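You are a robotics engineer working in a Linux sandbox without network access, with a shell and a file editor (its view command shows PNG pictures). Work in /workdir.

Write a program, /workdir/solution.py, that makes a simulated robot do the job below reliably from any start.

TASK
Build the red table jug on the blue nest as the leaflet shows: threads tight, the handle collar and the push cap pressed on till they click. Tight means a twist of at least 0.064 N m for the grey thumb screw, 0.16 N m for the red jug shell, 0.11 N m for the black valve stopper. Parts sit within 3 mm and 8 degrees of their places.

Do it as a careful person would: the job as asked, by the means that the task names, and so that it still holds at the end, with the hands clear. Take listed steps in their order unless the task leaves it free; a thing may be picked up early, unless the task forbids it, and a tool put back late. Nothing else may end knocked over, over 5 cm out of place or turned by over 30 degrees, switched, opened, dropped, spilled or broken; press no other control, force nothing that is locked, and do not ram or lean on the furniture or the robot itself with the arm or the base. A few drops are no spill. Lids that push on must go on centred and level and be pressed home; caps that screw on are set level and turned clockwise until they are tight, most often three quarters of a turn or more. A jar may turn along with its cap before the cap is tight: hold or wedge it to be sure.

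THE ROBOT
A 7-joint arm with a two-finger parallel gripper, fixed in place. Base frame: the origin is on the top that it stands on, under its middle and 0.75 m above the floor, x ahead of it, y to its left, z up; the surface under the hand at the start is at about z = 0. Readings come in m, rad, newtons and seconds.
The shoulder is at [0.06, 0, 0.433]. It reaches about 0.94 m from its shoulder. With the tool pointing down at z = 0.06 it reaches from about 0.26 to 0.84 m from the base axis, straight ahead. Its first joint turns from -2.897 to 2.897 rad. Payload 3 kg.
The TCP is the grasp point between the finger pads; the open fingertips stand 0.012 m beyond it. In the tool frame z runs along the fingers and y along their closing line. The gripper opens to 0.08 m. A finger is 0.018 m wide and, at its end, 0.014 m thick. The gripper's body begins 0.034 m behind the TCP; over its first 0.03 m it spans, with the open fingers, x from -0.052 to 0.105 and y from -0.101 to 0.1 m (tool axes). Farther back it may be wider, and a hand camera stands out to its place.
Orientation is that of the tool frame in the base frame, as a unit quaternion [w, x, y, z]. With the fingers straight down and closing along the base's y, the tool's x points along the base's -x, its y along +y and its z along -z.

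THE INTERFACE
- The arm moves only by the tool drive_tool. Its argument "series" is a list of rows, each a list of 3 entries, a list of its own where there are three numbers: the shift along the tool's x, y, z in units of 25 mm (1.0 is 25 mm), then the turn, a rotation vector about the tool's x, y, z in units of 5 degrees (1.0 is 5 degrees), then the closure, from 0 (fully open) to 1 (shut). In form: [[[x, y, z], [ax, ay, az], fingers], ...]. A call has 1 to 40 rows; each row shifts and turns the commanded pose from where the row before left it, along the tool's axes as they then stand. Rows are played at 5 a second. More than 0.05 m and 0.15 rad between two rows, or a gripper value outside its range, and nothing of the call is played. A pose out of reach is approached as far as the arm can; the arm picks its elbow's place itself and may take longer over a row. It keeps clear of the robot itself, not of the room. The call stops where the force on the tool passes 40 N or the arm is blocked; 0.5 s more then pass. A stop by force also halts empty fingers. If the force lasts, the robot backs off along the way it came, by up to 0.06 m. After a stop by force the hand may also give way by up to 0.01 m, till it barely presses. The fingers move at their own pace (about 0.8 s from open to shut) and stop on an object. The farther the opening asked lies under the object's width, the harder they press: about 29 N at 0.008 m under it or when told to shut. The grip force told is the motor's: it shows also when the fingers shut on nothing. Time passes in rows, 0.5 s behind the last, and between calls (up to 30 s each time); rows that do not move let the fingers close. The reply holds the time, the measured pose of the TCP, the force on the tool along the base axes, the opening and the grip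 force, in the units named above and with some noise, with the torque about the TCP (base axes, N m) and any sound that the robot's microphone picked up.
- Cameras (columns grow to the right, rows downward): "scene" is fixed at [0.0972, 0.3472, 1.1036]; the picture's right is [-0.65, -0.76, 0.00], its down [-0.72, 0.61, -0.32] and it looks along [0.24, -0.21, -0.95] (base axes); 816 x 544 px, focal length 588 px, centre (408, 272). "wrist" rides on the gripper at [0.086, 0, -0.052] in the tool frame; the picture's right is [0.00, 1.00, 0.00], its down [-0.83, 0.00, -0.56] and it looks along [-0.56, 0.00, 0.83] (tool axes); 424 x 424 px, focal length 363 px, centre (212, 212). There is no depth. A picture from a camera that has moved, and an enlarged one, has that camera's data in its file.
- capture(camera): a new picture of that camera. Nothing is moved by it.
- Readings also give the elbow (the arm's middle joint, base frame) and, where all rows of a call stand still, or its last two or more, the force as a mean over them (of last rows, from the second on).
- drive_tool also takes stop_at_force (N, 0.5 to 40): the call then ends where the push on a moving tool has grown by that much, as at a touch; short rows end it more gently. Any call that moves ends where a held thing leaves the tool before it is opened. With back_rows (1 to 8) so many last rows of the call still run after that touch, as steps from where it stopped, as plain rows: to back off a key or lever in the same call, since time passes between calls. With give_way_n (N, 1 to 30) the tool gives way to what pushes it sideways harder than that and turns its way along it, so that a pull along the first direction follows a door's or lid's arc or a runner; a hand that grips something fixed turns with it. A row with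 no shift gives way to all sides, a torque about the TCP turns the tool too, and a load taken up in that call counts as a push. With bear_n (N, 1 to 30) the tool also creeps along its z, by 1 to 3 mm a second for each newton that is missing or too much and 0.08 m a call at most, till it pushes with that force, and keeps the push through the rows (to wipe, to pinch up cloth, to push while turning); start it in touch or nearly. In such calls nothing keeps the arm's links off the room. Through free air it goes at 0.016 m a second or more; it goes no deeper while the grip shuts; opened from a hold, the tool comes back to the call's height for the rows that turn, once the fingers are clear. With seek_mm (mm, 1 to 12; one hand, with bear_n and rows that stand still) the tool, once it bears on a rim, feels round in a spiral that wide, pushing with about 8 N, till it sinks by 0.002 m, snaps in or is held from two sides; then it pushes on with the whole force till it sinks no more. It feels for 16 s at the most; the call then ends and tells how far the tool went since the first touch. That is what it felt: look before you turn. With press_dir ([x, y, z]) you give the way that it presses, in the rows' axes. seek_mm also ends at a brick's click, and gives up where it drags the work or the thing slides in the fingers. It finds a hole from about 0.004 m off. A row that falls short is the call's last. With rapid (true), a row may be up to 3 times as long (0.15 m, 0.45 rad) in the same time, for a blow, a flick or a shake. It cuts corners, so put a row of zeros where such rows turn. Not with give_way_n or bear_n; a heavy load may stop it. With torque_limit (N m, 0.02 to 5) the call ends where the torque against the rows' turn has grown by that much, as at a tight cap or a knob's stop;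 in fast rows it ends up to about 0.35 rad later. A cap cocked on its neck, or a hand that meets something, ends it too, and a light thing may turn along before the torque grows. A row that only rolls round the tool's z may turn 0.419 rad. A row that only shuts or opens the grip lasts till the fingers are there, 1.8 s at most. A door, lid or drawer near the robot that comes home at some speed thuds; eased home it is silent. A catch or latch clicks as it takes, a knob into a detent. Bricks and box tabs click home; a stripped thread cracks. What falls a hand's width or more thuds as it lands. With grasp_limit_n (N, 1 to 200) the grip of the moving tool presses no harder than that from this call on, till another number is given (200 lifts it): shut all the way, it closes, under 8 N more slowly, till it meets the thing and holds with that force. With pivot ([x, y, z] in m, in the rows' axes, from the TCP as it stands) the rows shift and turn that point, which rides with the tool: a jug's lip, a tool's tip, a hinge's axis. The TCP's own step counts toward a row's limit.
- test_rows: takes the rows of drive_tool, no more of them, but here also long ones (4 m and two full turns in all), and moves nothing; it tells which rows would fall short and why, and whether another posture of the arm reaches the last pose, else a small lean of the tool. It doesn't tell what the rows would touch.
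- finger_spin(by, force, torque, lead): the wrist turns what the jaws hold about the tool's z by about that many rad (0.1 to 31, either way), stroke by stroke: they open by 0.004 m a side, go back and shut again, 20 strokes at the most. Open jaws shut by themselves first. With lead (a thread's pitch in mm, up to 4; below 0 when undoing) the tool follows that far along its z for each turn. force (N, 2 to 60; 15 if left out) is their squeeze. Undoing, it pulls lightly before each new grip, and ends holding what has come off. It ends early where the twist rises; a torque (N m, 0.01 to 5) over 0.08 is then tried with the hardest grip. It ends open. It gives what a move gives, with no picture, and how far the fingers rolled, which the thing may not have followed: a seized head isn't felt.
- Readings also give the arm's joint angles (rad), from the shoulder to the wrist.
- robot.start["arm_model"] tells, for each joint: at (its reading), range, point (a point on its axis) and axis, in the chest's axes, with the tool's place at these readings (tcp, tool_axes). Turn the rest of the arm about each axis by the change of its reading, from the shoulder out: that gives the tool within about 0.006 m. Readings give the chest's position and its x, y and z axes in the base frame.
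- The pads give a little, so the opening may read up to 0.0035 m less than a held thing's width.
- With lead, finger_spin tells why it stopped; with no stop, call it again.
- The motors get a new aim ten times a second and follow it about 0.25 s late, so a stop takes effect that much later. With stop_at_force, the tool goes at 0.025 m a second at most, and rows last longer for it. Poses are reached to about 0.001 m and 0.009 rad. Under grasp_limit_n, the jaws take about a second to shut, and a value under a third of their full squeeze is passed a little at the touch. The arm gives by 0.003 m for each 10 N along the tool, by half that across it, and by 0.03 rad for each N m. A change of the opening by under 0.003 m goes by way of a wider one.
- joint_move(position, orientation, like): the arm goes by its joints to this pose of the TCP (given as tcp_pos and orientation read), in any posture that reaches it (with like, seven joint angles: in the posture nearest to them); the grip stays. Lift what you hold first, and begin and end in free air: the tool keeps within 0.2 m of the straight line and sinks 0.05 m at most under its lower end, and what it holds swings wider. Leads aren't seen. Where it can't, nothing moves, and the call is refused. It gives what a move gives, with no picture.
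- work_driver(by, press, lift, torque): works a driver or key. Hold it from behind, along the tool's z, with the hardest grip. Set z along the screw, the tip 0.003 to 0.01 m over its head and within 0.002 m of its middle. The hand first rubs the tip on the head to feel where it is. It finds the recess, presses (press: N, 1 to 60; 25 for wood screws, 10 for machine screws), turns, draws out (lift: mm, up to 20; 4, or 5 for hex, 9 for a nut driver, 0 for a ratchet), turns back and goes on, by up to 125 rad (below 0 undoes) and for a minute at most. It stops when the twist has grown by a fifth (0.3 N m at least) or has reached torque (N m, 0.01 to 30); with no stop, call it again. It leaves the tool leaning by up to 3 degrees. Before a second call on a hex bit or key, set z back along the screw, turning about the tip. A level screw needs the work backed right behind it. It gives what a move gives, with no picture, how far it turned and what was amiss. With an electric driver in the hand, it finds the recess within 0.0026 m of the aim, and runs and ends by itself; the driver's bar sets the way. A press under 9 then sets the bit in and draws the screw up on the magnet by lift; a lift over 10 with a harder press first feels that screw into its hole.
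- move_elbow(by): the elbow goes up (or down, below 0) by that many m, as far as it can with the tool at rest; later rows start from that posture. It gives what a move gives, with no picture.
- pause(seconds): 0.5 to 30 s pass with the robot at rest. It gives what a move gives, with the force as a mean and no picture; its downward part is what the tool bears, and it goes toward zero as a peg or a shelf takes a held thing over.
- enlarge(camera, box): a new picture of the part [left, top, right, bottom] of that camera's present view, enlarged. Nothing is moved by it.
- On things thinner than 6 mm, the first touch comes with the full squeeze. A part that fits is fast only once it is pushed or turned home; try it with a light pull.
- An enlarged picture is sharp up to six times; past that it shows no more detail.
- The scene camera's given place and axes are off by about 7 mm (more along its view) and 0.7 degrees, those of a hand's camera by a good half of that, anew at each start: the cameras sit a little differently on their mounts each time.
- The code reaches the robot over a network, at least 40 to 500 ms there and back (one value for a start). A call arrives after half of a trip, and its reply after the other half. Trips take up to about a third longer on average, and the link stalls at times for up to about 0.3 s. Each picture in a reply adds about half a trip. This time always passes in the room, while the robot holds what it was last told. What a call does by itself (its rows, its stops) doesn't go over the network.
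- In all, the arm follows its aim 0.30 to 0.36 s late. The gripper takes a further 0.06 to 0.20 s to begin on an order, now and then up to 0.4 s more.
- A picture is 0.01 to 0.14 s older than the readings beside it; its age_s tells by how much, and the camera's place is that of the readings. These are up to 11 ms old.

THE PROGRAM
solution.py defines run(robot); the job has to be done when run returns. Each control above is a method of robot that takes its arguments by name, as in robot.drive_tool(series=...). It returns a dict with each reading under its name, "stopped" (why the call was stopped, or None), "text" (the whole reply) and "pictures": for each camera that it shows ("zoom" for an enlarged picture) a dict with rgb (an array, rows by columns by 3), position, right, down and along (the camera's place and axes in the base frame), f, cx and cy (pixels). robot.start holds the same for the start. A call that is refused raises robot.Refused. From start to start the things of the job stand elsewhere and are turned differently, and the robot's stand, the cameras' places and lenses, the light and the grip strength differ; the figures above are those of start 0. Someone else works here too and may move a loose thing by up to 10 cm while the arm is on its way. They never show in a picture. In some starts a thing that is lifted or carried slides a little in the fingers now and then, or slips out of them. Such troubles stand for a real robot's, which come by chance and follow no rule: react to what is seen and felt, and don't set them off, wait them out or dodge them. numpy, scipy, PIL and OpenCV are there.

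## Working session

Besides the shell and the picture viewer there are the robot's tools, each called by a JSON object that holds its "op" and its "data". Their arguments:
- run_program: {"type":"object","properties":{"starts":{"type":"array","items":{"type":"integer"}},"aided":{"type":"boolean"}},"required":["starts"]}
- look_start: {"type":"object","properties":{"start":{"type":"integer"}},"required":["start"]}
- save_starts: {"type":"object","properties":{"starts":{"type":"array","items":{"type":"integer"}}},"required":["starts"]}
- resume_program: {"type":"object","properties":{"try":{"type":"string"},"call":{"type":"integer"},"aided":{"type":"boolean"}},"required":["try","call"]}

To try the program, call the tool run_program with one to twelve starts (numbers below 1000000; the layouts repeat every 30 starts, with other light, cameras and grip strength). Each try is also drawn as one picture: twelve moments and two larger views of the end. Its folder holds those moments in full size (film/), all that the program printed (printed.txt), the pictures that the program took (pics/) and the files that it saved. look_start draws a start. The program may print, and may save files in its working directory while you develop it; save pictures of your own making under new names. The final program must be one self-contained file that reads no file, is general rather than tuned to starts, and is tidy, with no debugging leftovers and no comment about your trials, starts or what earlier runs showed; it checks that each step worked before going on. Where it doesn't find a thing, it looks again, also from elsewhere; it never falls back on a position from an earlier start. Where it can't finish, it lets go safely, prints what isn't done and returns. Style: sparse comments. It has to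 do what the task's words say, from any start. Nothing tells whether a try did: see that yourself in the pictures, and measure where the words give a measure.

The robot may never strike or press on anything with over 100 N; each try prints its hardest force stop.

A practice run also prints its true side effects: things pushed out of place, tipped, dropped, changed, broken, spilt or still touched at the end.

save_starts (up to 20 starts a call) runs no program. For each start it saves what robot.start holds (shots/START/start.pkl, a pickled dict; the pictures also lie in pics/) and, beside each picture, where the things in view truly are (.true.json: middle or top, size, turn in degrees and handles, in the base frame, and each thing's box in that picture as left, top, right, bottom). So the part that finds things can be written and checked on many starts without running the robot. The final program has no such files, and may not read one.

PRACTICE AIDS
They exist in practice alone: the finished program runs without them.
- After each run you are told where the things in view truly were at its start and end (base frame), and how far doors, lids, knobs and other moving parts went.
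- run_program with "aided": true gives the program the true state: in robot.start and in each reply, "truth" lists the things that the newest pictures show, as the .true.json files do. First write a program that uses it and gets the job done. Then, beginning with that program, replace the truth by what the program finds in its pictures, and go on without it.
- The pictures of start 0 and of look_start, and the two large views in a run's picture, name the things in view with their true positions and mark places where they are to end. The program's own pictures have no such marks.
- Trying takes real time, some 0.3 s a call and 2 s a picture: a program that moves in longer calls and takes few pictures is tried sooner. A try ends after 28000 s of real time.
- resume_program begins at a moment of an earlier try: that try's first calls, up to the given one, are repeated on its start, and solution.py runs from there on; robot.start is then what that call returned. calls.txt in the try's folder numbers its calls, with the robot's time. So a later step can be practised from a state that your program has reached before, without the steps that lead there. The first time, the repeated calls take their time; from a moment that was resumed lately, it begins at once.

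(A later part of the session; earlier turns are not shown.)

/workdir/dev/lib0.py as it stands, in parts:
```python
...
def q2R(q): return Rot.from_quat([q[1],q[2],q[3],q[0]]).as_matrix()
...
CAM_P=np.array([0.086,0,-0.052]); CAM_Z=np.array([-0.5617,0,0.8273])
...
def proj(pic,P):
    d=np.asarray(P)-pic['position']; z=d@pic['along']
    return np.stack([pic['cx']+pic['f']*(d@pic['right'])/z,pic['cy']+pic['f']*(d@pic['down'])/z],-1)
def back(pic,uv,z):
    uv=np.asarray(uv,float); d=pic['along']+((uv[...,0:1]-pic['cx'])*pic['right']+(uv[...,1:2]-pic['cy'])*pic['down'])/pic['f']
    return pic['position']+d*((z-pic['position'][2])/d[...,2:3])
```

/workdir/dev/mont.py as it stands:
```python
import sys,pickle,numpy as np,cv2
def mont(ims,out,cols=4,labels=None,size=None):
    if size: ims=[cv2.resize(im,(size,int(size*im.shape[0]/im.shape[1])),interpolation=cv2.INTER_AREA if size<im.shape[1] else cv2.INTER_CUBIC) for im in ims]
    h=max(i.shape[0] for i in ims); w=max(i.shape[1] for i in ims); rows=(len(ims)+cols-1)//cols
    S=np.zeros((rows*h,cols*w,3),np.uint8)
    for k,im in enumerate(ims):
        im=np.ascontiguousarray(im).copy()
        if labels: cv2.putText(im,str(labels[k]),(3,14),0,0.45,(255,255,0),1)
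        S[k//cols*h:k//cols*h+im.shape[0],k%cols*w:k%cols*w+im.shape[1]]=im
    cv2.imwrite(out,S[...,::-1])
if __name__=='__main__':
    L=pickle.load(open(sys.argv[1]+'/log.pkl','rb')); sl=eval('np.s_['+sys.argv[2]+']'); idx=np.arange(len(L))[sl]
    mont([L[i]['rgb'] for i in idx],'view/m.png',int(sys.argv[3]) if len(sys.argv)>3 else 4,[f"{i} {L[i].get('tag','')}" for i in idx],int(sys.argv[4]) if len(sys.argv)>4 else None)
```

```bash
cd /workdir; head -9 runs/006_start0/printed.txt; python3 dev/mont.py runs/006_start0 0:12 4; cp view/m.png view/m1.png; python3 dev/mont.py runs/006_start0 12:24 4
```

```text
black handle collar -0.25 [0.082 0.015 0.039] [-1.503, -1.723, 1.26, 3.033, 1.403, 1.656, -1.004]
black handle collar 0.5 [-0.    -0.001  0.   ] [-2.363, -1.206, 1.321, 2.157, 0.747, 1.895, -0.885]
steel tea strainer -0.25 [ 0.001 -0.     0.001] [-2.337, -1.208, 1.71, 2.752, 1.812, 1.234, -1.815]
steel tea strainer 0.5 [-0.001  0.002  0.   ] [-2.527, -1.339, 1.585, 2.009, 0.906, 1.653, -1.176]
red push cap -0.25 [-0.001 -0.002 -0.001] [-1.353, -1.412, 1.847, 2.765, 1.541, 1.199, 1.093]
red push cap 0.5 [0.001 0.001 0.002] [-2.204, -1.157, 1.606, 2.768, 1.538, 1.665, 0.183]
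black valve stopper -0.25 [ 0.002  0.001 -0.002] [-0.974, -1.382, 1.822, 2.971, 1.543, 1.25, 1.269]
black valve stopper 0.5 [ 0.053  0.108 -0.033] [-1.087, -1.208, 1.73, 3.033, 1.573, 1.134, 1.075]
yellow valve pin -0.25 [-0.002 -0.     0.   ] [-0.871, -1.379, 1.895, 2.909, 1.881, 1.063, -0.162]
```

View /workdir/view/m1.png

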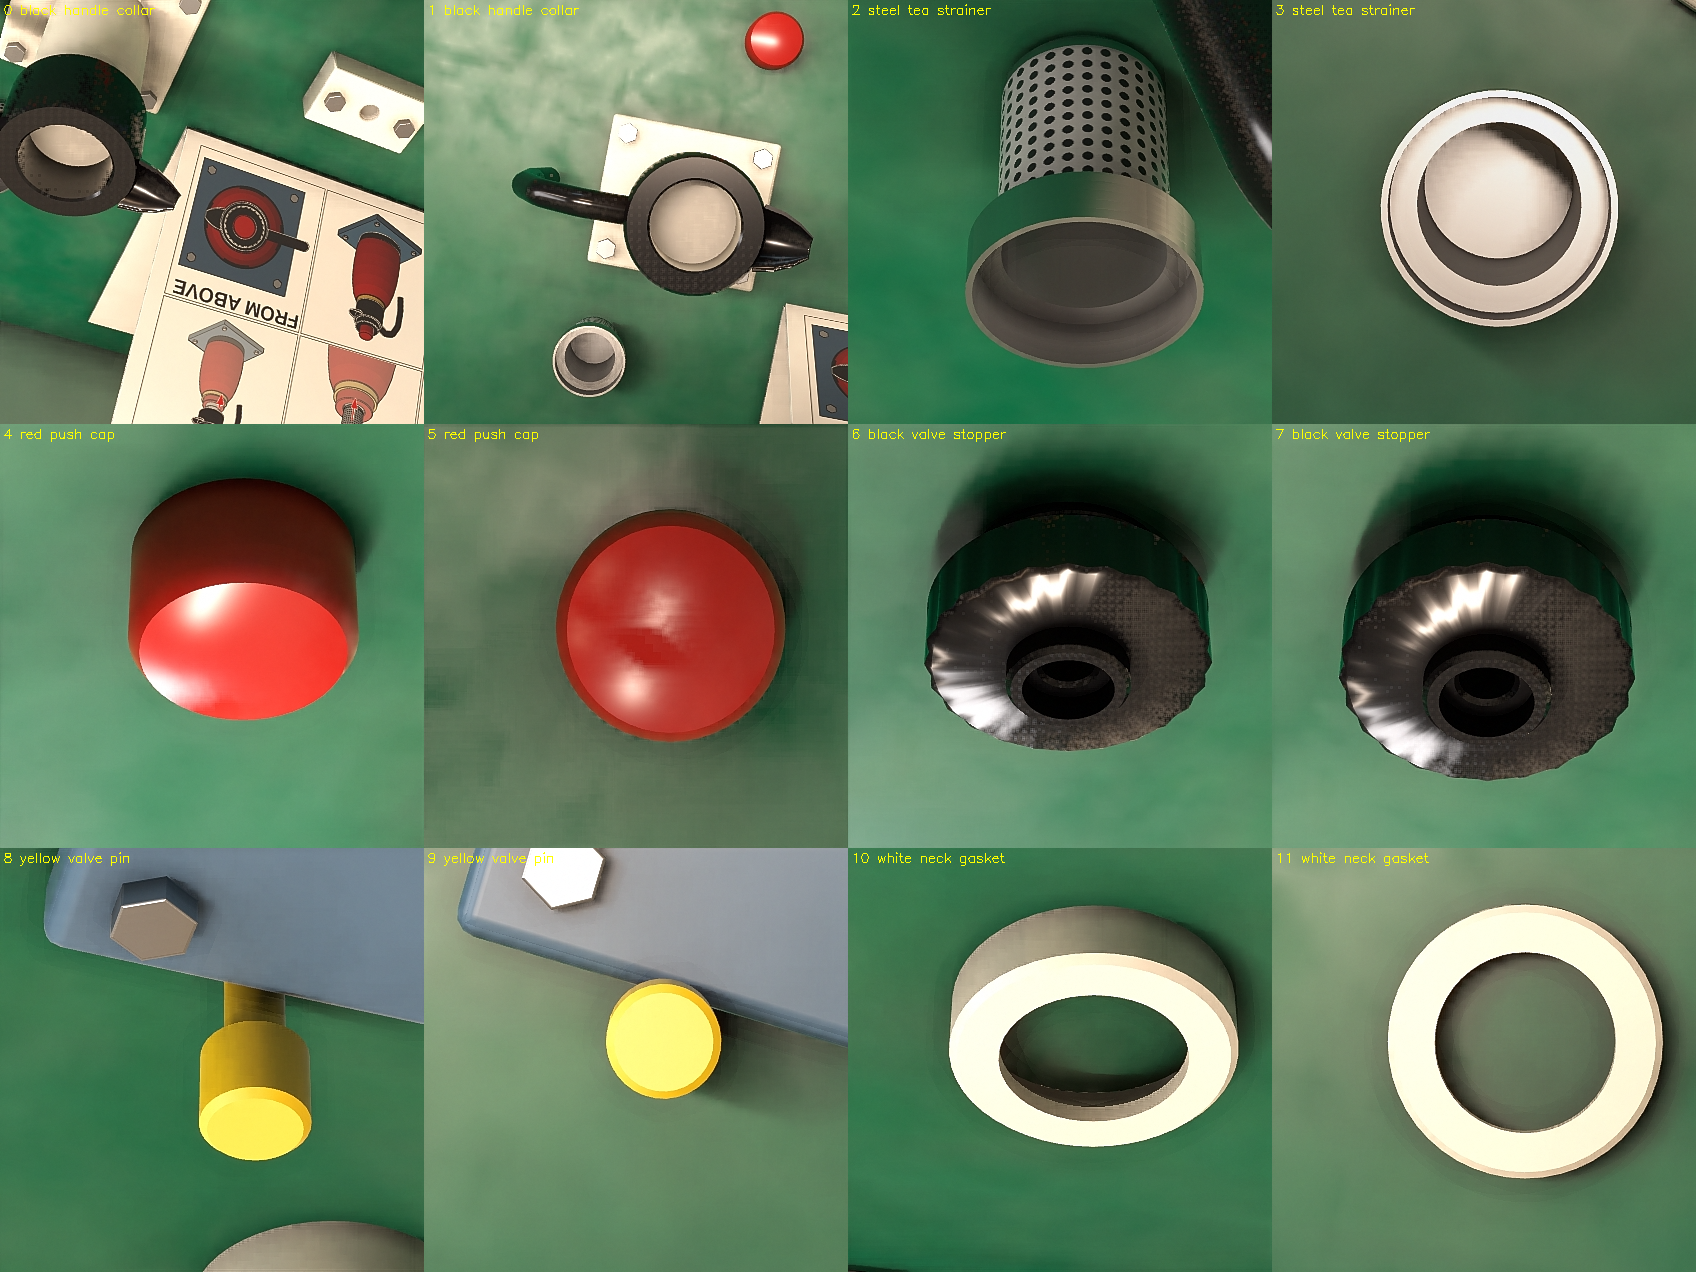

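View /workdir/view/m.png

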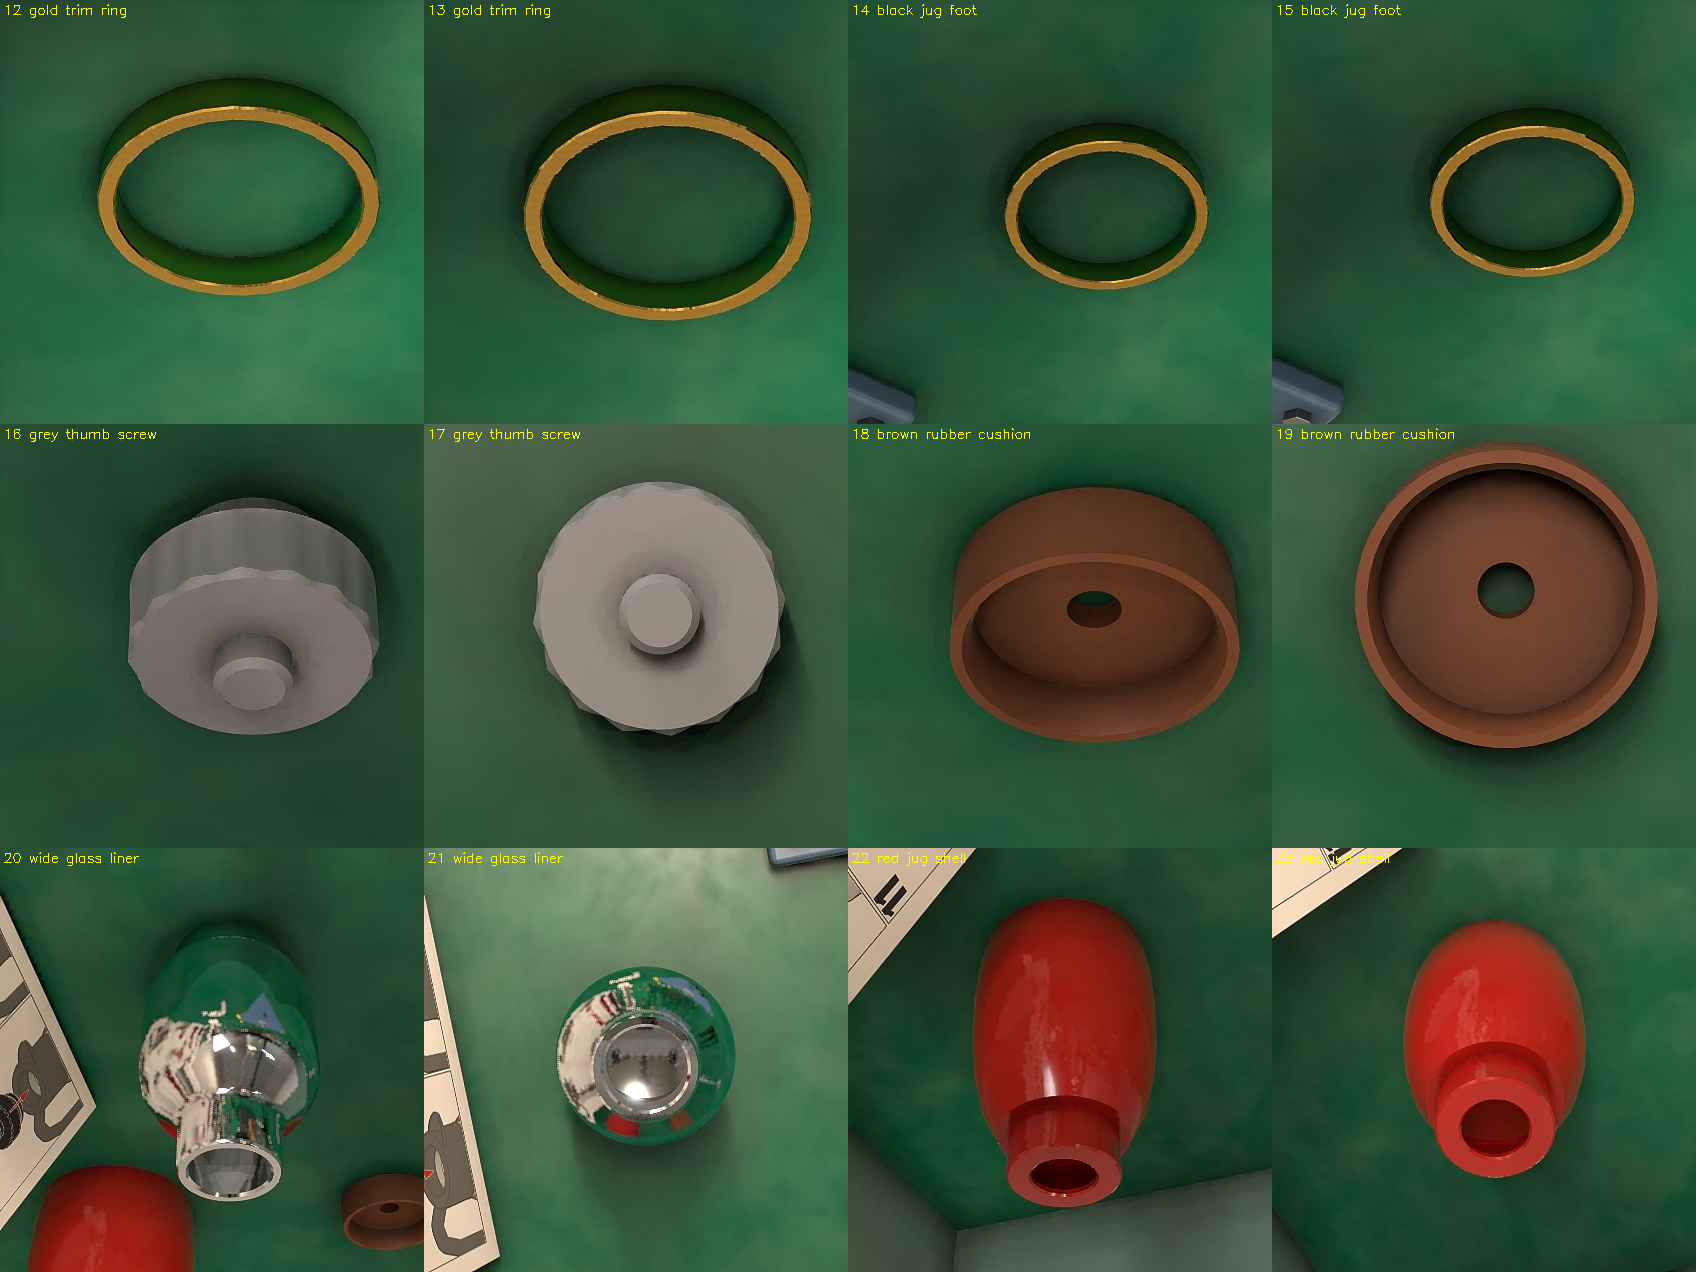

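```bash
cd /workdir; cat > dev/top.py <<'E'
import pickle,sys,json,numpy as np,cv2
sys.path.insert(0,'dev')
from lib0 import *
from mont import mont
def top(pic,z=0,res=0.004,x0=-0.4,x1=1.2,y0=-0.8,y1=1.0):
    X,Y=np.meshgrid(np.arange(x1,x0,-res),np.arange(y1,y0,-res),indexing='ij')
    uv=proj(pic,np.stack([X,Y,np.full_like(X,z)],-1)).astype(np.float32)
    return cv2.remap(pic['rgb'],uv[...,0],uv[...,1],cv2.INTER_LINEAR)
if __name__=='__main__':
    ids=eval(sys.argv[1]); z=float(sys.argv[2]); ims=[]
    for i in ids:
        pic=pickle.load(open(f'shots/{i}/start.pkl','rb'))['pictures']['scene']
        im=top(pic,z)
        for r in (0.2,0.8): cv2.circle(im,(250,300),int(r/0.004),(255,255,0),1)
        cv2.drawMarker(im,(250,300),(255,0,0))
        ims.append(im)
    mont(ims,'view/m.png',4,list(ids))
    pic=pickle.load(open(f'shots/0/start.pkl','rb'))['pictures']['scene']
    print(back(pic,[[450,397],[596,270],[743,421],[601,521]],0.1))
    pic=pickle.load(open(f'shots/4/start.pkl','rb'))['pictures']['scene']
    print(back(pic,[[152,1481-1088],[396,1416-1088],[364,1297-1088],[176,1316-1088]],0.1))
    pic=pickle.load(open(f'shots/6/start.pkl','rb'))['pictures']['scene']
    print(back(pic,[[471,255],[617,381],[738,268]],0.1))
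E
python3 dev/top.py "[0,1,3,5,7,8,13,19,21,22,26,29]" 0
```

```text
[[ 0.13876541  0.21923216  0.1       ]
 [ 0.13679304 -0.13097389  0.1       ]
 [-0.20523641 -0.12512166  0.1       ]
 [-0.15913026  0.1657684   0.1       ]]
[[-0.18591691 -0.1312099   0.1       ]
 [ 0.15611917 -0.13054794  0.1       ]
 [ 0.1897475   0.21000626  0.1       ]
 [-0.19357667  0.26593704  0.1       ]]
[[ 0.14478581  0.22900738  0.1       ]
 [-0.19209983  0.2205976   0.1       ]
 [-0.18294776 -0.13057419  0.1       ]]
```

View /workdir/view/m.png

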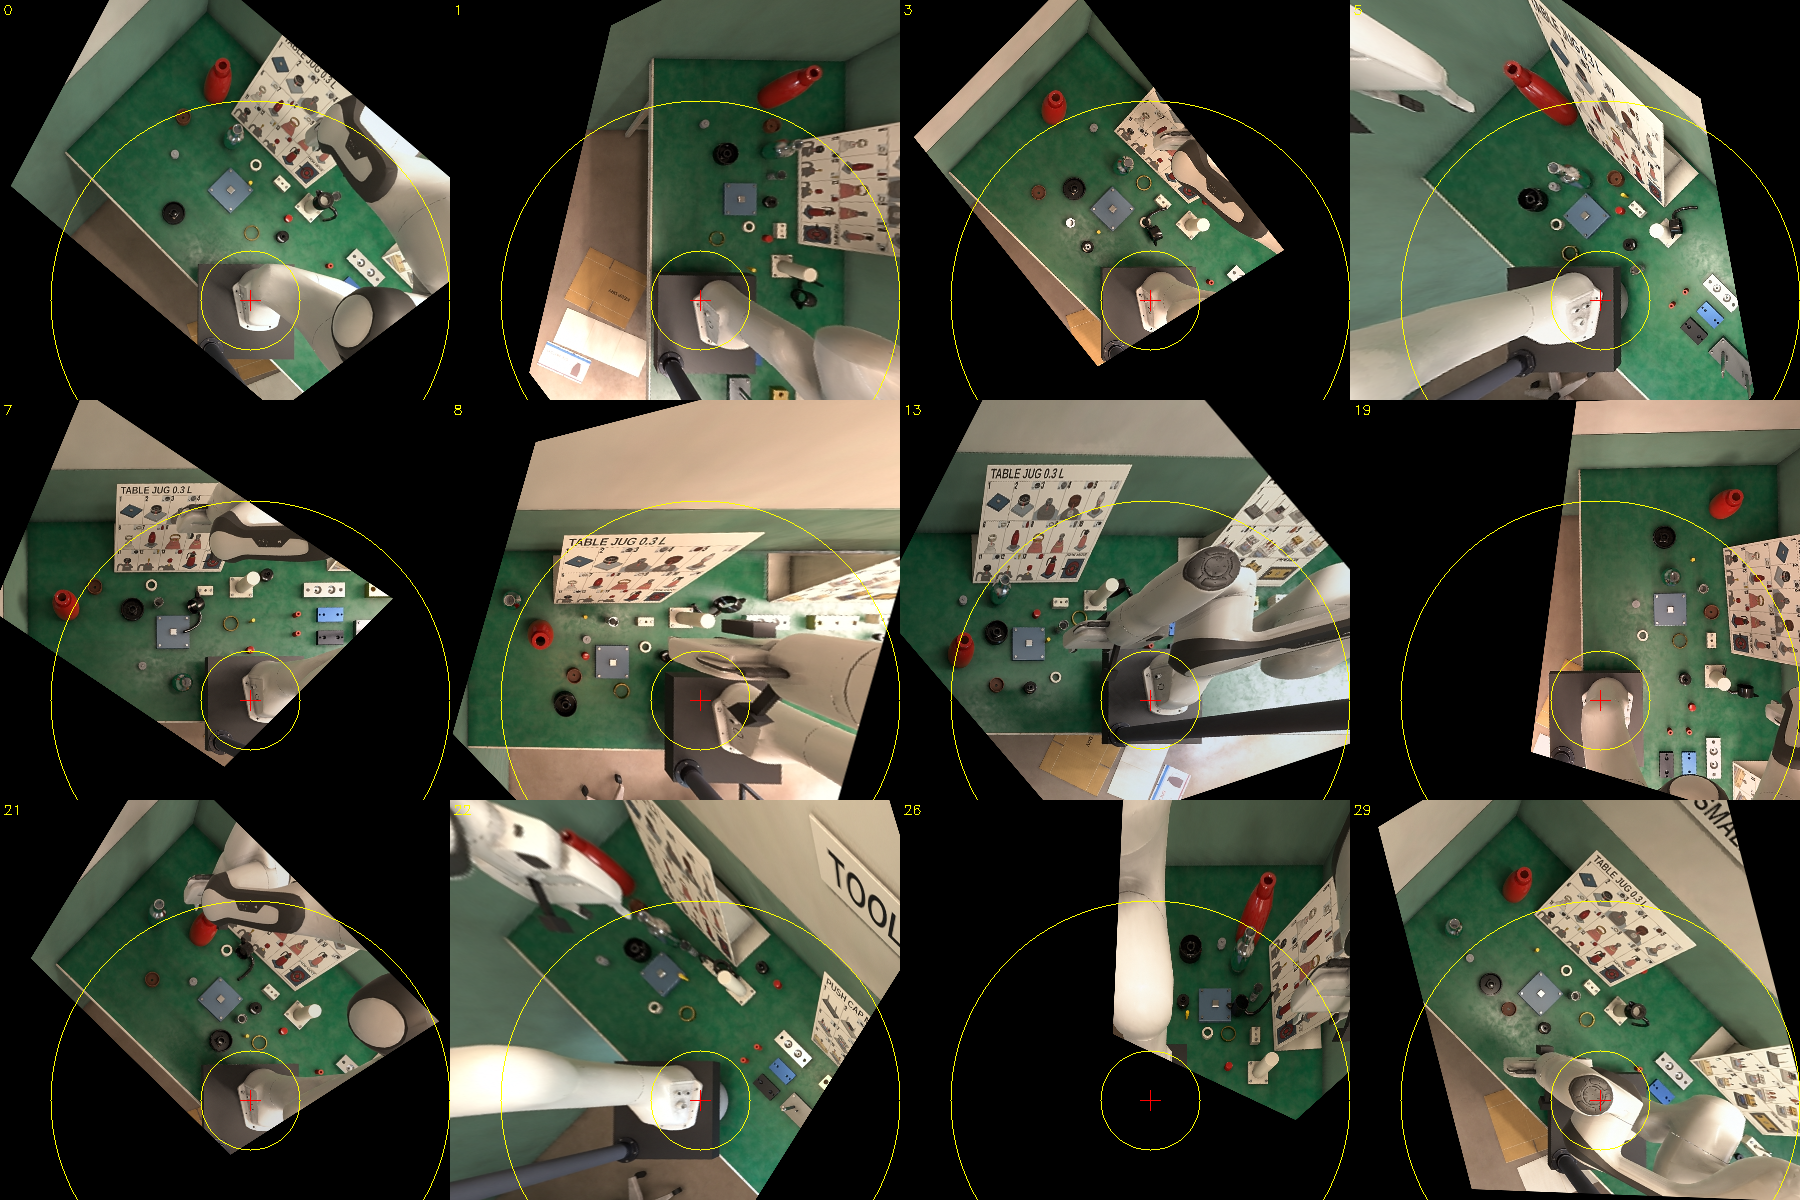

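```bash
cd /workdir
cat > dev/t1.py <<'E'
import pickle,sys,numpy as np
sys.path.insert(0,'dev')
from lib0 import *
np.set_printoptions(precision=2,suppress=True,linewidth=150)
a=np.arctan2(0.5617,0.8273)
M=np.array([[0,1,0],[-np.cos(a),0,-np.sin(a)],[-np.sin(a),0,np.cos(a)]]).T
L=pickle.load(open('runs/006_start0/log.pkl','rb'))
for p in L[::2]:
    C=np.stack([p['right'],p['down'],p['along']],1); R=C@M.T
    print(p['tcp'],(p['position']-R@CAM_P-p['tcp'])*1000,Rot.from_matrix(R@p['R'].T).as_rotvec()*1000,p['f'],p['cx'])
for i in range(0,40,3):
    s=pickle.load(open(f'shots/{i}/start.pkl','rb')); p=s['pictures']['wrist']; R=q2R(s['orientation'])
    print(i,s['tcp_pos'],s['orientation'],R.T@(p['position']-s['tcp_pos'])*1000,R.T@p['along']*1000,p['f'],s['joint angles'])
E
python3 dev/t1.py
```

```text
[ 0.3  -0.13  0.31] [0.52 0.49 0.27] [ 0.27  1.35 -0.16] 760.7 212.0
[ 0.29 -0.29  0.18] [0.42 0.35 0.1 ] [-0.96 -0.27  0.67] 1797.0 212.0
[ 0.38 -0.05  0.16] [1.6  0.64 0.67] [-1.03  0.08  1.37] 2136.4 212.0
[ 0.31 -0.01  0.17] [0.89 0.15 0.43] [-0.22 -0.5   1.88] 1668.3 212.0
[0.37 0.06 0.17] [0.46 0.58 0.34] [ 0.26 -0.63 -0.5 ] 2136.4 212.0
[0.45 0.05 0.16] [0.67 0.3  0.41] [-1.37  1.47  0.39] 1831.2 212.0
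[ 0.27 -0.13  0.17] [0.41 0.14 0.05] [ 1.59  0.67 -1.22] 1403.5 212.0
[ 0.27 -0.11  0.18] [ 0.71 -0.07  0.43] [ 0.9   0.83 -0.6 ] 993.7 212.0
[0.49 0.25 0.17] [ 0.38 -0.26  0.28] [ 1.35 -1.49  1.87] 2136.4 212.0
[0.62 0.21 0.18] [0.57 0.19 0.63] [-0.95 -1.28  0.18] 1465.0 212.0
[ 0.5  -0.01  0.25] [0.25 0.02 0.68] [-1.45  0.61 -1.89] 856.5 212.0
[0.67 0.07 0.28] [ 0.48 -0.02  0.13] [-3.83 -1.78  3.38] 720.1 212.0
0 [0.4433, -0.1078, 0.3746] [0.0, 0.0, 1.0, 0.0] [ 85.6   0.2 -52.4] [-561.7   -0.1  827.3] 362.8 [-0.265, -0.382, -0.009, 2.627, -0.005, 0.897, -0.271]
3 [0.5257, 0.0384, 0.3301] [0.0, 0.0, 1.0, 0.0] [ 86.4  -0.8 -52.5] [-561.2   -1.3  827.8] 362.8 [0.021, -0.094, 0.061, 2.464, 0.009, 0.77, 0.077]
6 [0.4927, 0.2657, 0.2825] [0.0, 0.0, 1.0, 0.0] [ 86.    0.3 -52.3] [-562.1    0.7  827. ] 362.8 [0.55, 0.108, 0.002, 2.361, 0.0, 0.674, 0.55]
9 [0.448, -0.2028, 0.3061] [0.0, 0.0, 1.0, 0.0] [ 85.5  -0.2 -52.5] [-563.6    2.1  826. ] 362.8 [-0.48, -0.127, -0.002, 2.58, 0.0, 0.689, -0.482]
12 [0.5152, 0.1679, 0.3681] [0.0, 0.0, 1.0, 0.0] [ 85.5  -0.1 -52.4] [-562.     0.3  827.1] 362.8 [0.311, -0.106, 0.042, 2.367, 0.005, 0.881, 0.349]
15 [0.4104, -0.2474, 0.3166] [0.0, 0.0, 1.0, 0.0] [ 87.3   0.1 -52.6] [-562.1    1.   827. ] 362.8 [-0.609, -0.175, -0.005, 2.599, -0.002, 0.717, -0.613]
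18 [0.2442, 0.36, 0.2923] [0.0, 0.0, 1.0, 0.0] [ 85.5   0.3 -52.6] [-561.5    0.1  827.5] 362.8 [1.065, -0.188, 0.035, 2.693, 0.012, 0.637, 1.089]
21 [0.6346, 0.2204, 0.2511] [0.0, 0.0, 1.0, 0.0] [ 86.2  -0.5 -52.4] [-562.5   -0.3  826.8] 362.8 [0.38, 0.431, -0.014, 1.969, 0.009, 0.742, 0.361]
24 [0.4132, -0.2802, 0.3043] [0.0, 0.0, 1.0, 0.0] [ 86.1   1.  -52.5] [-562.3   -0.5  827. ] 362.8 [-0.661, -0.087, -0.009, 2.538, -0.002, 0.689, -0.668]
27 [0.274, 0.4126, 0.3281] [0.0, 0.0, 1.0, 0.0] [ 86.8  -0.8 -52.4] [-562.4    0.9  826.9] 362.8 [1.033, -0.098, 0.059, 2.475, 0.009, 0.763, 1.086]
30 [0.4547, 0.169, 0.3128] [0.0, 0.0, 1.0, 0.0] [ 85.7  -0.6 -52.6] [-560.6    0.8  828.1] 362.8 [0.363, -0.166, 0.042, 2.601, 0.01, 0.707, 0.396]
33 [0.4552, 0.1821, 0.2896] [0.0, 0.0, 1.0, 0.0] [ 86.7   0.8 -52.8] [-563.2    0.2  826.3] 362.8 [0.377, -0.098, 0.056, 2.599, 0.009, 0.641, 0.426]
36 [0.4885, 0.2732, 0.3055] [0.0, 0.0, 1.0, 0.0] [ 86.8   0.7 -52.7] [-561.7   -0.3  827.4] 362.8 [0.559, 0.063, 0.01, 2.346, -0.002, 0.731, 0.567]
39 [0.4776, 0.1458, 0.3105] [0.0, 0.0, 1.0, 0.0] [ 86.8   0.8 -52.5] [-562.2   -1.2  827. ] 362.8 [0.284, -0.124, 0.052, 2.56, 0.01, 0.705, 0.33]
```

```bash
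cd /workdir; mkdir -p src; cat > src/a_core.py <<'E'
"""Builds the table jug on its nest, following the leaflet."""
import cv2
import numpy as np
from scipy import ndimage, optimize
from scipy.spatial.transform import Rotation

MM = 0.001
UP = np.array([0.0, 0.0, 1.0])
TAU = 2 * np.pi


class Trouble(Exception):
    """A step didn't work."""


# ---------------------------------------------------------------- geometry

def turn(vector):
    return cv2.Rodrigues(np.asarray(vector, float))[0]


def turn_of(matrix):
    return Rotation.from_matrix(matrix).as_rotvec()


def yawed(angle):
    return turn(UP * angle)


def unit(v):
    return v / np.maximum(np.linalg.norm(v, axis=-1, keepdims=True), 1e-12)


def wrap(angle, period=TAU):
    return (angle + period / 2) % period - period / 2


def heading(v):
    return np.arctan2(v[1], v[0])


def spoke(angle):
    return np.stack([np.cos(angle), np.sin(angle), np.zeros_like(angle)], -1)


def pointing(yaw, lean=0.0):
    """Tool axes: fingers down, the camera looking toward yaw, leant about the closing line."""
    return yawed(yaw) @ np.diag([-1.0, 1.0, -1.0]) @ turn([0, lean, 0])


class Pose:
    def __init__(self, p=(0, 0, 0), R=None):
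        self.p = np.array(p, float)
        self.R = np.eye(3) if R is None else np.array(R, float)

    def __matmul__(self, other):
        if isinstance(other, Pose):
            return Pose(self.p + self.R @ other.p, self.R @ other.R)
        return np.asarray(other, float) @ self.R.T + self.p

    def inverse(self):
        return Pose(-self.R.T @ self.p, self.R.T)

    def shifted(self, by):
        return Pose(self.p + by, self.R)

    def raised(self, by):
        return self.shifted(UP * by)

    def backed(self, by):
        return self.shifted(-self.R[:, 2] * by)

    def toward(self, other, share):
        return Pose(self.p + share * (other.p - self.p), self.R @ turn(share * turn_of(self.R.T @ other.R)))

    def gap(self, other):
        return np.linalg.norm(self.p - other.p), np.linalg.norm(turn_of(self.R.T @ other.R))

    @property
    def tilt(self):
        return np.arccos(np.clip(self.R[2, 2], -1, 1))


# ---------------------------------------------------------------- the arm

CAMERA_LEAN = np.arctan2(0.5617, 0.8273)
MOUNT = Pose([0.086, 0, -0.0525], turn([0, -CAMERA_LEAN, 0]) @ turn([0, 0, np.pi / 2]))


class Kinematics:
    def __init__(self, start):
        model, chest = start["arm_model"], np.array(start["chest position"])
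        self.at = np.array(model["at"])
        self.low, self.high = np.array(model["range"]).T
        self.points = np.array(model["point"]) + chest
        self.axes = unit(np.array(model["axis"]))
        self.tool = Pose(np.array(model["tcp"]) + chest, np.array(model["tool_axes"]).T)

    def forward(self, q):
        """The tool's pose, and a point and the axis of each joint."""
        R, p = np.eye(3), np.zeros(3)
        points, axes = np.empty((7, 3)), np.empty((7, 3))
        for i, (point, axis) in enumerate(zip(self.points, self.axes)):
            points[i], axes[i] = R @ point + p, R @ axis
            R = R @ turn(axis * (q[i] - self.at[i]))
            p = points[i] - R @ point
        return Pose(p, R) @ self.tool, points, axes

    def follow(self, goal, q, margin=0.06):
        """Joint angles near q that reach the goal with the elbow up, or None."""
        low, high = self.low + margin, self.high - margin
        low[3] = 0.55
        q = np.clip(q, low, high)
        stiffness = np.array([1, 1, 4, 1, 1, 1, 1.0])
        for _ in range(40):
            tool, points, axes = self.forward(q)
            miss = np.r_[goal.p - tool.p, 0.3 * cv2.Rodrigues(goal.R @ tool.R.T)[0].ravel()]
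            if np.abs(miss).max() < 3e-4:
                return q
            arms = tool.p - points
            jacobian = np.vstack([np.cross(axes, arms).T, 0.3 * axes.T])
            give = 1 / stiffness
            for _ in range(2):
                step = give * (jacobian.T @ np.linalg.solve(jacobian * give @ jacobian.T + 2e-4 * np.eye(6), miss))
                give = np.where(((q <= low) & (step < 0)) | ((q >= high) & (step > 0)), 0, give)
            q = np.clip(q + step * min(1, 0.5 / np.abs(step).max()), low, high)
        return None

    def solve(self, goal):
        wrist = goal.p - 0.21 * goal.R[:, 2] - self.points[0]
        if np.linalg.norm(wrist) > 0.83:
            return None
        q = np.array([heading(wrist), 0.2, 0, 2.2, 0, 0.75, 0])
        frame = self.forward(q)[0].R
        swing = np.cross(frame[:, 2], goal.R[:, 2])
        swing = turn(unit(swing) * np.arccos(np.clip(frame[:, 2] @ goal.R[:, 2], -1, 1)))
        middle = (self.low[6] + self.high[6]) / 2
        q[6] = middle + wrap(heading((swing @ frame).T @ goal.R[:, 0]) - middle)
        return self.follow(goal, q)


class Arm:
    def __init__(self, robot):
        self.robot = robot
        self.kinematics = Kinematics(robot.start)
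        self.bias = np.zeros(3)
        self.closure = 0.0
        self.note(robot.start)

    def note(self, reply):
        w, x, y, z = reply["orientation"]
        self.reply = reply
        self.pose = Pose(np.array(reply["tcp_pos"]) - self.bias, Rotation.from_quat([x, y, z, w]).as_matrix())
        self.joints = np.array(reply["joint angles"])
        self.width = reply["grip_width"]
        self.force = np.array(reply.get("mean force", reply["wrist_force"]))
        return reply

    def drive(self, rows, **options):
        for first in range(0, len(rows), 40):
            reply = self.note(self.robot.drive_tool(series=rows[first:first + 40], **options))
            if reply["stopped"]:
                break
        return reply

    def row(self, shift=(0, 0, 0), spin=(0, 0, 0)):
        return [(np.array(shift) / 0.025).tolist(), (np.degrees(spin) / 5).tolist(), self.closure]

    def rows(self, start, goal, step):
        length, angle = start.gap(goal)
        count = max(1, int(np.ceil(max(length / step, angle / min(0.14, 6 * step)))))
        spin = turn_of(start.R.T @ goal.R) / count
        return [self.row(start.toward(goal, i / count).R.T @ (goal.p - start.p) / count, spin) for i in range(count)]

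    def glide(self, *goals, step=0.03, **options):
        legs = zip((self.pose,) + goals, goals)
        return self.drive([row for start, goal in legs for row in self.rows(start, goal, step)], **options)

    def settle(self, goal, within=0.4 * MM):
        for _ in range(4):
            length, angle = self.pose.gap(goal)
            if length < within and angle < 0.006:
                break
            self.glide(goal)

    def jump(self, goal, joints):
        x, y, z, w = Rotation.from_matrix(goal.R).as_quat().tolist()
        return self.note(self.robot.joint_move(position=(goal.p + self.bias).tolist(), orientation=[w, x, y, z],
                                               like=joints.tolist()))

    def open_to(self, width):
        self.closure = float(np.clip(1 - width / 0.08, 0, 1))
        return self.drive([self.row()])

    def grip(self, force=200):
        self.closure = 1.0
        return self.drive([self.row()] * 2, grasp_limit_n=force)

    def rest(self, seconds=0.5):
        return self.note(self.robot.pause(seconds=seconds))
E
cat > dev/build.sh <<'E'
#!/bin/bash
cd /workdir; python3 - <<'P'
import glob
open('dev/jug.py','w').write('\n\n'.join(open(f).read().rstrip('\n')+'\n' for f in sorted(glob.glob('src/*.py'))))
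P
E
chmod +x dev/build.sh; dev/build.sh; cat > dev/t1.py <<'E'
import pickle,sys,time; sys.path.insert(0,'dev')
from jug import *
np.set_printoptions(precision=2,suppress=True,linewidth=150)
s=pickle.load(open('shots/0/start.pkl','rb')); k=Kinematics(s)
print(MOUNT.R.T, k.forward(k.at)[0].R, s['arm_model']['tool_axes'])
s=pickle.load(open('shots/6/start.pkl','rb')); print(s['arm_model']['tool_axes'], k.forward(s['joint angles'])[0].p*1000,s['tcp_pos'])
t=time.time()
for r in (0.18,0.22,0.26,0.3,0.5,0.8,0.84,0.88,0.92,0.95):
    print(r,[(z,l) for z in (0.015,0.14) for l in (-.9,-.6,-.3,0,.3,.6) if k.solve(Pose([r,0,z],pointing(0,l))) is not None])
print(time.time()-t)
for y in np.arange(-3,3.2,0.7): print(round(y,1),k.solve(Pose([0.45,0.1,0.1],pointing(y,0))),k.solve(Pose([0.45,0.1,0.2],pointing(y,1.2))))
E
python3 dev/t1.py
```

```text
[[ 0.    1.    0.  ]
 [-0.83  0.   -0.56]
 [-0.56  0.    0.83]] [[-1.  0. -0.]
 [ 0.  1.  0.]
 [ 0.  0. -1.]] [[-1.0, 0.0002, 0.0002], [0.0002, 1.0, 0.0], [-0.0002, 0.0, -1.0]]
[[-1.0, -0.0005, 0.0], [-0.0005, 1.0, -0.0001], [0.0, -0.0001, -1.0]] [492.08 266.07 282.11] [0.4927, 0.2657, 0.2825]
0.18 [(0.015, -0.9), (0.015, 0.3), (0.015, 0.6)]
0.22 [(0.015, -0.9), (0.015, 0.3), (0.015, 0.6)]
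0.26 [(0.015, 0.3), (0.015, 0.6), (0.14, 0), (0.14, 0.3), (0.14, 0.6)]
0.3 [(0.015, 0.3), (0.015, 0.6), (0.14, 0), (0.14, 0.6)]
0.5 [(0.015, -0.3), (0.015, 0), (0.015, 0.3), (0.015, 0.6), (0.14, -0.3), (0.14, 0), (0.14, 0.3), (0.14, 0.6)]
0.8 [(0.015, -0.6), (0.015, -0.3), (0.015, 0), (0.14, -0.6), (0.14, -0.3), (0.14, 0)]
0.84 [(0.015, -0.9), (0.015, -0.6), (0.015, -0.3), (0.14, -0.9), (0.14, -0.6), (0.14, -0.3), (0.14, 0)]
0.88 [(0.015, -0.9), (0.015, -0.6), (0.015, -0.3), (0.14, -0.9), (0.14, -0.6), (0.14, -0.3)]
0.92 [(0.14, -0.9), (0.14, -0.6)]
0.95 [(0.14, -0.9)]
1.720438003540039
-3.0 [ 0.25  0.43  0.    2.64  0.    0.06 -3.03] None
-2.3 [ 0.01  0.45  0.12  2.61 -0.56  0.1  -3.31] [-0.14  0.2   0.08  2.81  2.2   1.11  0.1 ]
-1.6 [0.25 0.43 0.   2.64 0.   0.06 1.85] [-0.27  0.35  0.1   2.53  1.32  1.22  0.29]
-0.9 [0.25 0.43 0.   2.64 0.   0.06 1.15] [-0.16  0.53  0.06  2.17  0.72  1.5   0.33]
-0.2 [0.25 0.43 0.   2.64 0.   0.06 0.45] [0.07 0.68 0.02 1.86 0.27 1.77 0.18]
0.5 [ 0.25  0.43  0.    2.64  0.    0.06 -0.25] [ 0.35  0.7  -0.01  1.81 -0.15  1.82 -0.1 ]
1.2 [ 0.25  0.43  0.    2.64  0.    0.06 -0.95] [ 0.6   0.58 -0.05  2.06 -0.58  1.59 -0.31]
1.9 [ 0.25  0.43  0.    2.64  0.    0.06 -1.65] [ 0.76  0.4  -0.09  2.43 -1.12  1.29 -0.32]
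2.6 [ 0.25  0.43  0.    2.64  0.    0.06 -2.35] [ 0.71  0.24 -0.1   2.74 -1.92  1.12 -0.16]
```

```bash
cd /workdir; cat > dev/t1.py <<'E'
import pickle,sys,time; sys.path.insert(0,'dev')
from jug import *
np.set_printoptions(precision=2,suppress=True,linewidth=150)
s=pickle.load(open('shots/6/start.pkl','rb')); k=Kinematics(s)
q=k.solve(Pose([0.45,0,0.06],pointing(0,0)))
for r in np.arange(0.44,0.2,-0.02):
    q2=k.follow(Pose([r,0,0.06],pointing(0,0)),q,0.0); print(round(r,2),q2,k.solve(Pose([r,0,0.06],pointing(0,0))))
    if q2 is not None: q=q2
print(k.forward(np.array([0,0,0,0,0,0,0.]))[1], k.forward(np.array([0,0,0,0,0,0,0.]))[0].p)
E
python3 dev/t1.py
```

```text
0.44 [-0.    0.56 -0.    2.65 -0.   -0.08 -0.  ] [-0.    0.56 -0.    2.65 -0.   -0.08 -0.  ]
0.42 [-0.    0.56 -0.    2.71 -0.   -0.12 -0.  ] [-0.    0.56 -0.    2.71 -0.   -0.12 -0.  ]
0.4 [-0.    0.55 -0.    2.76 -0.   -0.17 -0.  ] [-0.    0.55 -0.    2.76 -0.   -0.17 -0.  ]
0.38 [-0.    0.55 -0.    2.81 -0.   -0.22 -0.  ] [-0.    0.55 -0.    2.81 -0.   -0.22 -0.  ]
0.36 [-0.    0.55 -0.    2.86 -0.   -0.27 -0.  ] [-0.    0.55 -0.    2.86 -0.   -0.27 -0.  ]
0.34 [-0.    0.56 -0.    2.91 -0.   -0.33 -0.  ] [-0.    0.56 -0.    2.91 -0.   -0.33 -0.  ]
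0.32 [-0.    0.57 -0.    2.96 -0.   -0.39 -0.  ] [-0.    0.57 -0.    2.96 -0.   -0.39 -0.  ]
0.3 [-0.    0.6  -0.    3.   -0.   -0.45 -0.  ] [ 0.26  0.63 -0.33  2.98 -0.42 -0.48  0.38]
0.28 [-0.    0.63 -0.    3.04 -0.   -0.52 -0.  ] None
0.26 None None
0.24 None None
0.22 None None
[[ 0.06  0.    0.43]
 [ 0.06  0.    0.43]
 [ 0.06  0.    0.75]
 [ 0.14  0.    0.75]
 [ 0.06  0.    1.13]
 [ 0.06  0.    1.13]
 [-0.03  0.    1.24]] [-0.03  0.    1.34]
```

```bash
cd /workdir; cat > dev/ex.py <<'E'
import sys,pickle,time; sys.path.insert(0,'/workdir/dev')
from jug import *
from lib0 import proj,back
np.set_printoptions(precision=3,suppress=True,linewidth=170)
LOG=[]
def snap(a,tag,cam='wrist',P=None,size=None,box=None):
    robot=a.robot
    if P is not None:
        if cam=='scene': pic=robot.start['pictures']['scene'] if 'scene' in robot.start['pictures'] else a.scene
        else:
            C=a.pose@MOUNT; pic=dict(position=C.p,right=C.R[:,0],down=C.R[:,1],along=C.R[:,2],f=362.8,cx=212,cy=212)
        u,v=proj(pic,P); h=pic['f']*size/2/((P-pic['position'])@pic['along'])
        box=[u-h,v-h,u+h,v+h]
    r=robot.capture(camera=cam) if box is None else robot.enlarge(camera=cam,box=[float(b) for b in box])
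    pic=r['pictures'][cam if box is None else 'zoom']; pic.update(tag=tag,tcp=a.pose.p.copy(),R=a.pose.R.copy(),truth=r.get('truth'))
    LOG.append(pic); pickle.dump(LOG,open('log.pkl','wb')); return pic
def jump(a,G):
    q=a.kinematics.solve(G)
    if q is None: print('no ik',G.p); return False
    try: a.jump(G,q)
    except a.robot.Refused as e: print('refused',e); return False
    return True
def viewpose(P,yaw,lean,d):
    R=pointing(yaw,lean); return Pose(np.array(P)-R@(MOUNT@[0,0,d]),R)
def say(a,tag):
    r=a.reply
    print(f"{tag}: t={r['time']} p={a.pose.p*1000} F={a.force} T={r['torque']} w={a.width*1000:.1f} g={r['grasp_force']} stop={r['stopped']}",{k:v for k,v in r.items() if k not in ('time','tcp_pos','orientation','wrist_force','mean force','torque','grip_width','grasp_force','stopped','text','joint angles','elbow','chest position','chest axes','pictures','truth',"joints allow a turn about the tool's z of")})
E
cat > solution.py <<'E'
import sys; sys.path.insert(0,'/workdir/dev')
from ex import *
def run(robot):
    a=Arm(robot); a.bias=np.array([-0.0006,-0.0002,-0.0004])
    T={t['name']:t for t in robot.start['truth']}
    N=np.array([0.4363,0.0825,0.014])
    for yaw,lean,d in [(0,0,0.22),(0,0.6,0.25),(1.6,0,0.22),(3.1,0,0.25),(3.1,0.6,0.25),(-1.5,0,0.22),(0.8,-0.4,0.3)]:
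        if jump(a,viewpose(N,yaw,lean,d)): snap(a,'nest',P=N,size=0.19)
    snap(a,'boss',P=N,size=0.06)
    P=np.array(T['black jug foot']['centre'])
    for yaw,lean,d in [(0.7,-0.1,0.22),(0.7,0.6,0.25),(2.5,0.2,0.22)]:
        if jump(a,viewpose(P,yaw,lean,d)): snap(a,'foot',P=P,size=0.11)
    S=np.array([0.42,0.32,0.55]); ray=unit(S-robot.start['pictures']['scene']['position'])
    z=unit(np.array([0.8,0.6,0])-ray*(ray@[0.8,0.6,0])); 
    side=Pose(S,np.stack([-ray,np.cross(z,-ray),z],1))
    if a.kinematics.solve(side) is None: side=Pose(S,side.R@turn([0,0,np.pi]))
    side=Pose(S,np.stack([ray,np.cross(z,ray),z],1))
    under=Pose(S,side.R@turn([0,-0.8,0]))
    jump(a,side); snap(a,'hand','scene',S-z*0.06,0.28)
    jump(a,Pose(S,side.R@turn([0,0,np.pi/2]))); snap(a,'hand','scene',S-z*0.06,0.28)
    for n,yaw,zt,w in [('black jug foot',0.7,0.024,0.042),('grey thumb screw',0.5,0.018,0.05),('brown rubber cushion',0.5,0.018,0.075),('wide glass liner',0.8,0.108,0.06),('white neck gasket',0.0,0.015,0.065),('red jug shell',0.4,0.139,0.075),('black handle collar',0.785,0.112,0.078),('steel tea strainer',0.785,0.046,0.06),('red push cap',-0.8,0.018,0.05),('yellow valve pin',0.785,0.031,0.035)]:
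        t=T[n]; P=np.array(t['centre']); 
        if n=='black handle collar': P[:2]+=0.0155*np.array([.707,.707])
        G=Pose([P[0],P[1],zt],pointing(yaw,-0.15 if 'shell' in n else 0))
        a.open_to(w)
        if not jump(a,G.raised(0.12)): continue
        a.glide(G.raised(0.03)); a.settle(G.raised(0.03),0.0007)
        a.glide(G,stop_at_force=5); say(a,n+' down')
        G=a.pose; a.grip(); say(a,' grip')
        a.glide(G.raised(0.15)); say(a,' up')
        size=max(t['size'])*1.3+0.01; c=np.array([0,0,zt-t['centre'][2]])
        snap(a,'held '+n)
        jump(a,side); snap(a,n,'scene',a.pose@c,max(size,0.092))
        if jump(a,under): snap(a,n,'scene',a.pose@c,max(size,0.092))
        jump(a,G.raised(0.15)); a.glide(G.raised(0.03)); a.settle(G.raised(0.03),0.0007); a.glide(G,stop_at_force=5); say(a,' back'); a.open_to(w); a.glide(G.raised(0.15))
E
```

```text
(no output)
```

{"op": "run_program", "data": {"starts": [0], "aided": true}}

```text
start 0: the program ran to its end; ended at 285 s after 207 calls; force stops 2, the hardest at 53 N; side effects: none; picture: runs/007_start0/film.png
truly, at the start (base frame, m): black jug foot middle [0.35, 0.304, 0.013], turned -129.0 degrees; brown rubber cushion middle [0.73, 0.269, 0.01], turned 9.0 degrees; wide glass liner middle [0.629, 0.079, 0.056], turned 28.0 degrees; white neck gasket middle [0.543, -0.019, 0.006], turned -49.0 degrees; gold trim ring middle [0.274, -0.005, 0.005], turned -158.0 degrees; steel tea strainer middle [0.41, -0.316, 0.023], turned -58.0 degrees; yellow valve pin middle [0.466, 0.007, 0.015], turned 8.0 degrees; grey thumb screw middle [0.581, 0.301, 0.013], turned 46.0 degrees; red jug shell middle [0.834, 0.141, 0.072], turned 133.0 degrees; black handle collar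 middle [0.362, -0.246, 0.063], turned 45.0 degrees; black valve stopper middle [0.258, -0.122, 0.014], turned -137.0 degrees; red push cap middle [0.331, -0.147, 0.009], turned 20.0 degrees; jug leaflet middle [0.667, -0.138, 0.133], turned -135.0 degrees
truly, at the end (base frame, m): black jug foot middle [0.35, 0.305, 0.013], turned -129.0 degrees; brown rubber cushion middle [0.73, 0.269, 0.01], turned 10.0 degrees; wide glass liner middle [0.629, 0.079, 0.056], turned 28.0 degrees; white neck gasket middle [0.543, -0.02, 0.006], turned -49.0 degrees; gold trim ring middle [0.274, -0.005, 0.005], turned -158.0 degrees; yellow valve pin middle [0.466, 0.008, 0.015], turned 8.0 degrees; grey thumb screw middle [0.581, 0.303, 0.013], turned 46.0 degrees; red jug shell middle [0.834, 0.141, 0.072], turned 133.0 degrees; black handle collar middle [0.363, -0.246, 0.063], turned 45.0 degrees; black valve stopper middle [0.258, -0.122, 0.014], turned -137.0 degrees; red push cap middle [0.33, -0.148, 0.009], turned 20.0 degrees; jug leaflet middle [0.655, -0.167, 0.133], turned -141.0 degrees
ommanded pose now lies on the row's line, as far along as the tool got {'stopped in row 2': "the force on the tool changed by as much as was asked; the commanded pose now lies on the row's line, as far along as the tool got"}
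steel tea strainer down: t=220.2 p=[ 410.7 -317.3   81.3] F=[ 0.3 -1.2  1. ] T=[0.05, 0.03, -0.02] w=59.8 g=0.0 stop=stopped in row 1: the force on the tool changed by as much as was asked; the commanded pose now lies on the row's line, as far along as the tool got {'stops so far': '2, the hardest at 53 N', 'stopped in row 1': "the force on the tool changed by as much as was asked; the commanded pose now lies on the row's line, as far along as the tool got"}
 grip: t=221.9 p=[ 410.6 -317.2   81.8] F=[-0.08 -0.03  0.56] T=[-0.01, -0.01, 0.01] w=0.0 g=20.4 stop=None {'stops so far': '2, the hardest at 53 N'}
 up: t=223.7 p=[ 411.5 -316.7  231.5] F=[ 0.1 -0.4 -0.4] T=[0.02, -0.01, 0.03] w=0.0 g=20.7 stop=None {'stops so far': '2, the hardest at 53 N'}
no ik [0.42 0.32 0.55]
 back: t=238.1 p=[ 411.  -315.4   81.9] F=[0.9 0.3 1. ] T=[-0.02, 0.01, -0.03] w=0.0 g=20.2 stop=None {'stops so far': '2, the hardest at 53 N'}
red push cap down: t=251.5 p=[ 330.9 -147.    17.8] F=[-0.7  0.2 -0.1] T=[0.03, 0.02, 0.0] w=50.5 g=0.1 stop=None {'stops so far': '2, the hardest at 53 N'}
 grip: t=253.1 p=[ 330.8 -147.    17.7] F=[-0.1   0.06  0.05] T=[0.02, -0.01, 0.01] w=28.1 g=29.2 stop=None {'stops so far': '2, the hardest at 53 N'}
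 up: t=255.2 p=[ 329.7 -147.6  168.4] F=[ 0.5  0.7 -0.4] T=[0.03, 0.0, -0.03] w=28.1 g=28.8 stop=None {'stops so far': '2, the hardest at 53 N'}
no ik [0.42 0.32 0.55]
refused it found no way there; nothing moved
no ik [ 0.331 -0.147  0.168]
 back: t=259.7 p=[ 330.2 -147.1   18.1] F=[0.1 0.1 0.2] T=[-0.01, 0.01, -0.01] w=28.1 g=29.1 stop=None {'stops so far': '2, the hardest at 53 N'}
yellow valve pin down: t=271.7 p=[466.8   6.9  30.8] F=[-1.3 -0.7  0.9] T=[0.0, 0.01, 0.01] w=34.7 g=0.0 stop=None {'stops so far': '2, the hardest at 53 N'}
 grip: t=273.2 p=[466.7   6.9  30.9] F=[0.02 0.15 0.15] T=[-0.03, 0.0, 0.01] w=12.8 g=29.0 stop=None {'stops so far': '2, the hardest at 53 N'}
 up: t=275.0 p=[465.9   6.7 181.1] F=[-0.1  0.1 -0.1] T=[0.0, 0.0, 0.0] w=12.8 g=29.2 stop=None {'stops so far': '2, the hardest at 53 N'}
no ik [0.42 0.32 0.55]
refused it found no way there; nothing moved
 back: t=281.5 p=[466.4   7.4  31.1] F=[-0.6 -0.2  0.2] T=[0.0, 0.01, 0.0] w=12.7 g=28.9 stop=None {'stops so far': '2, the hardest at 53 N'}
```

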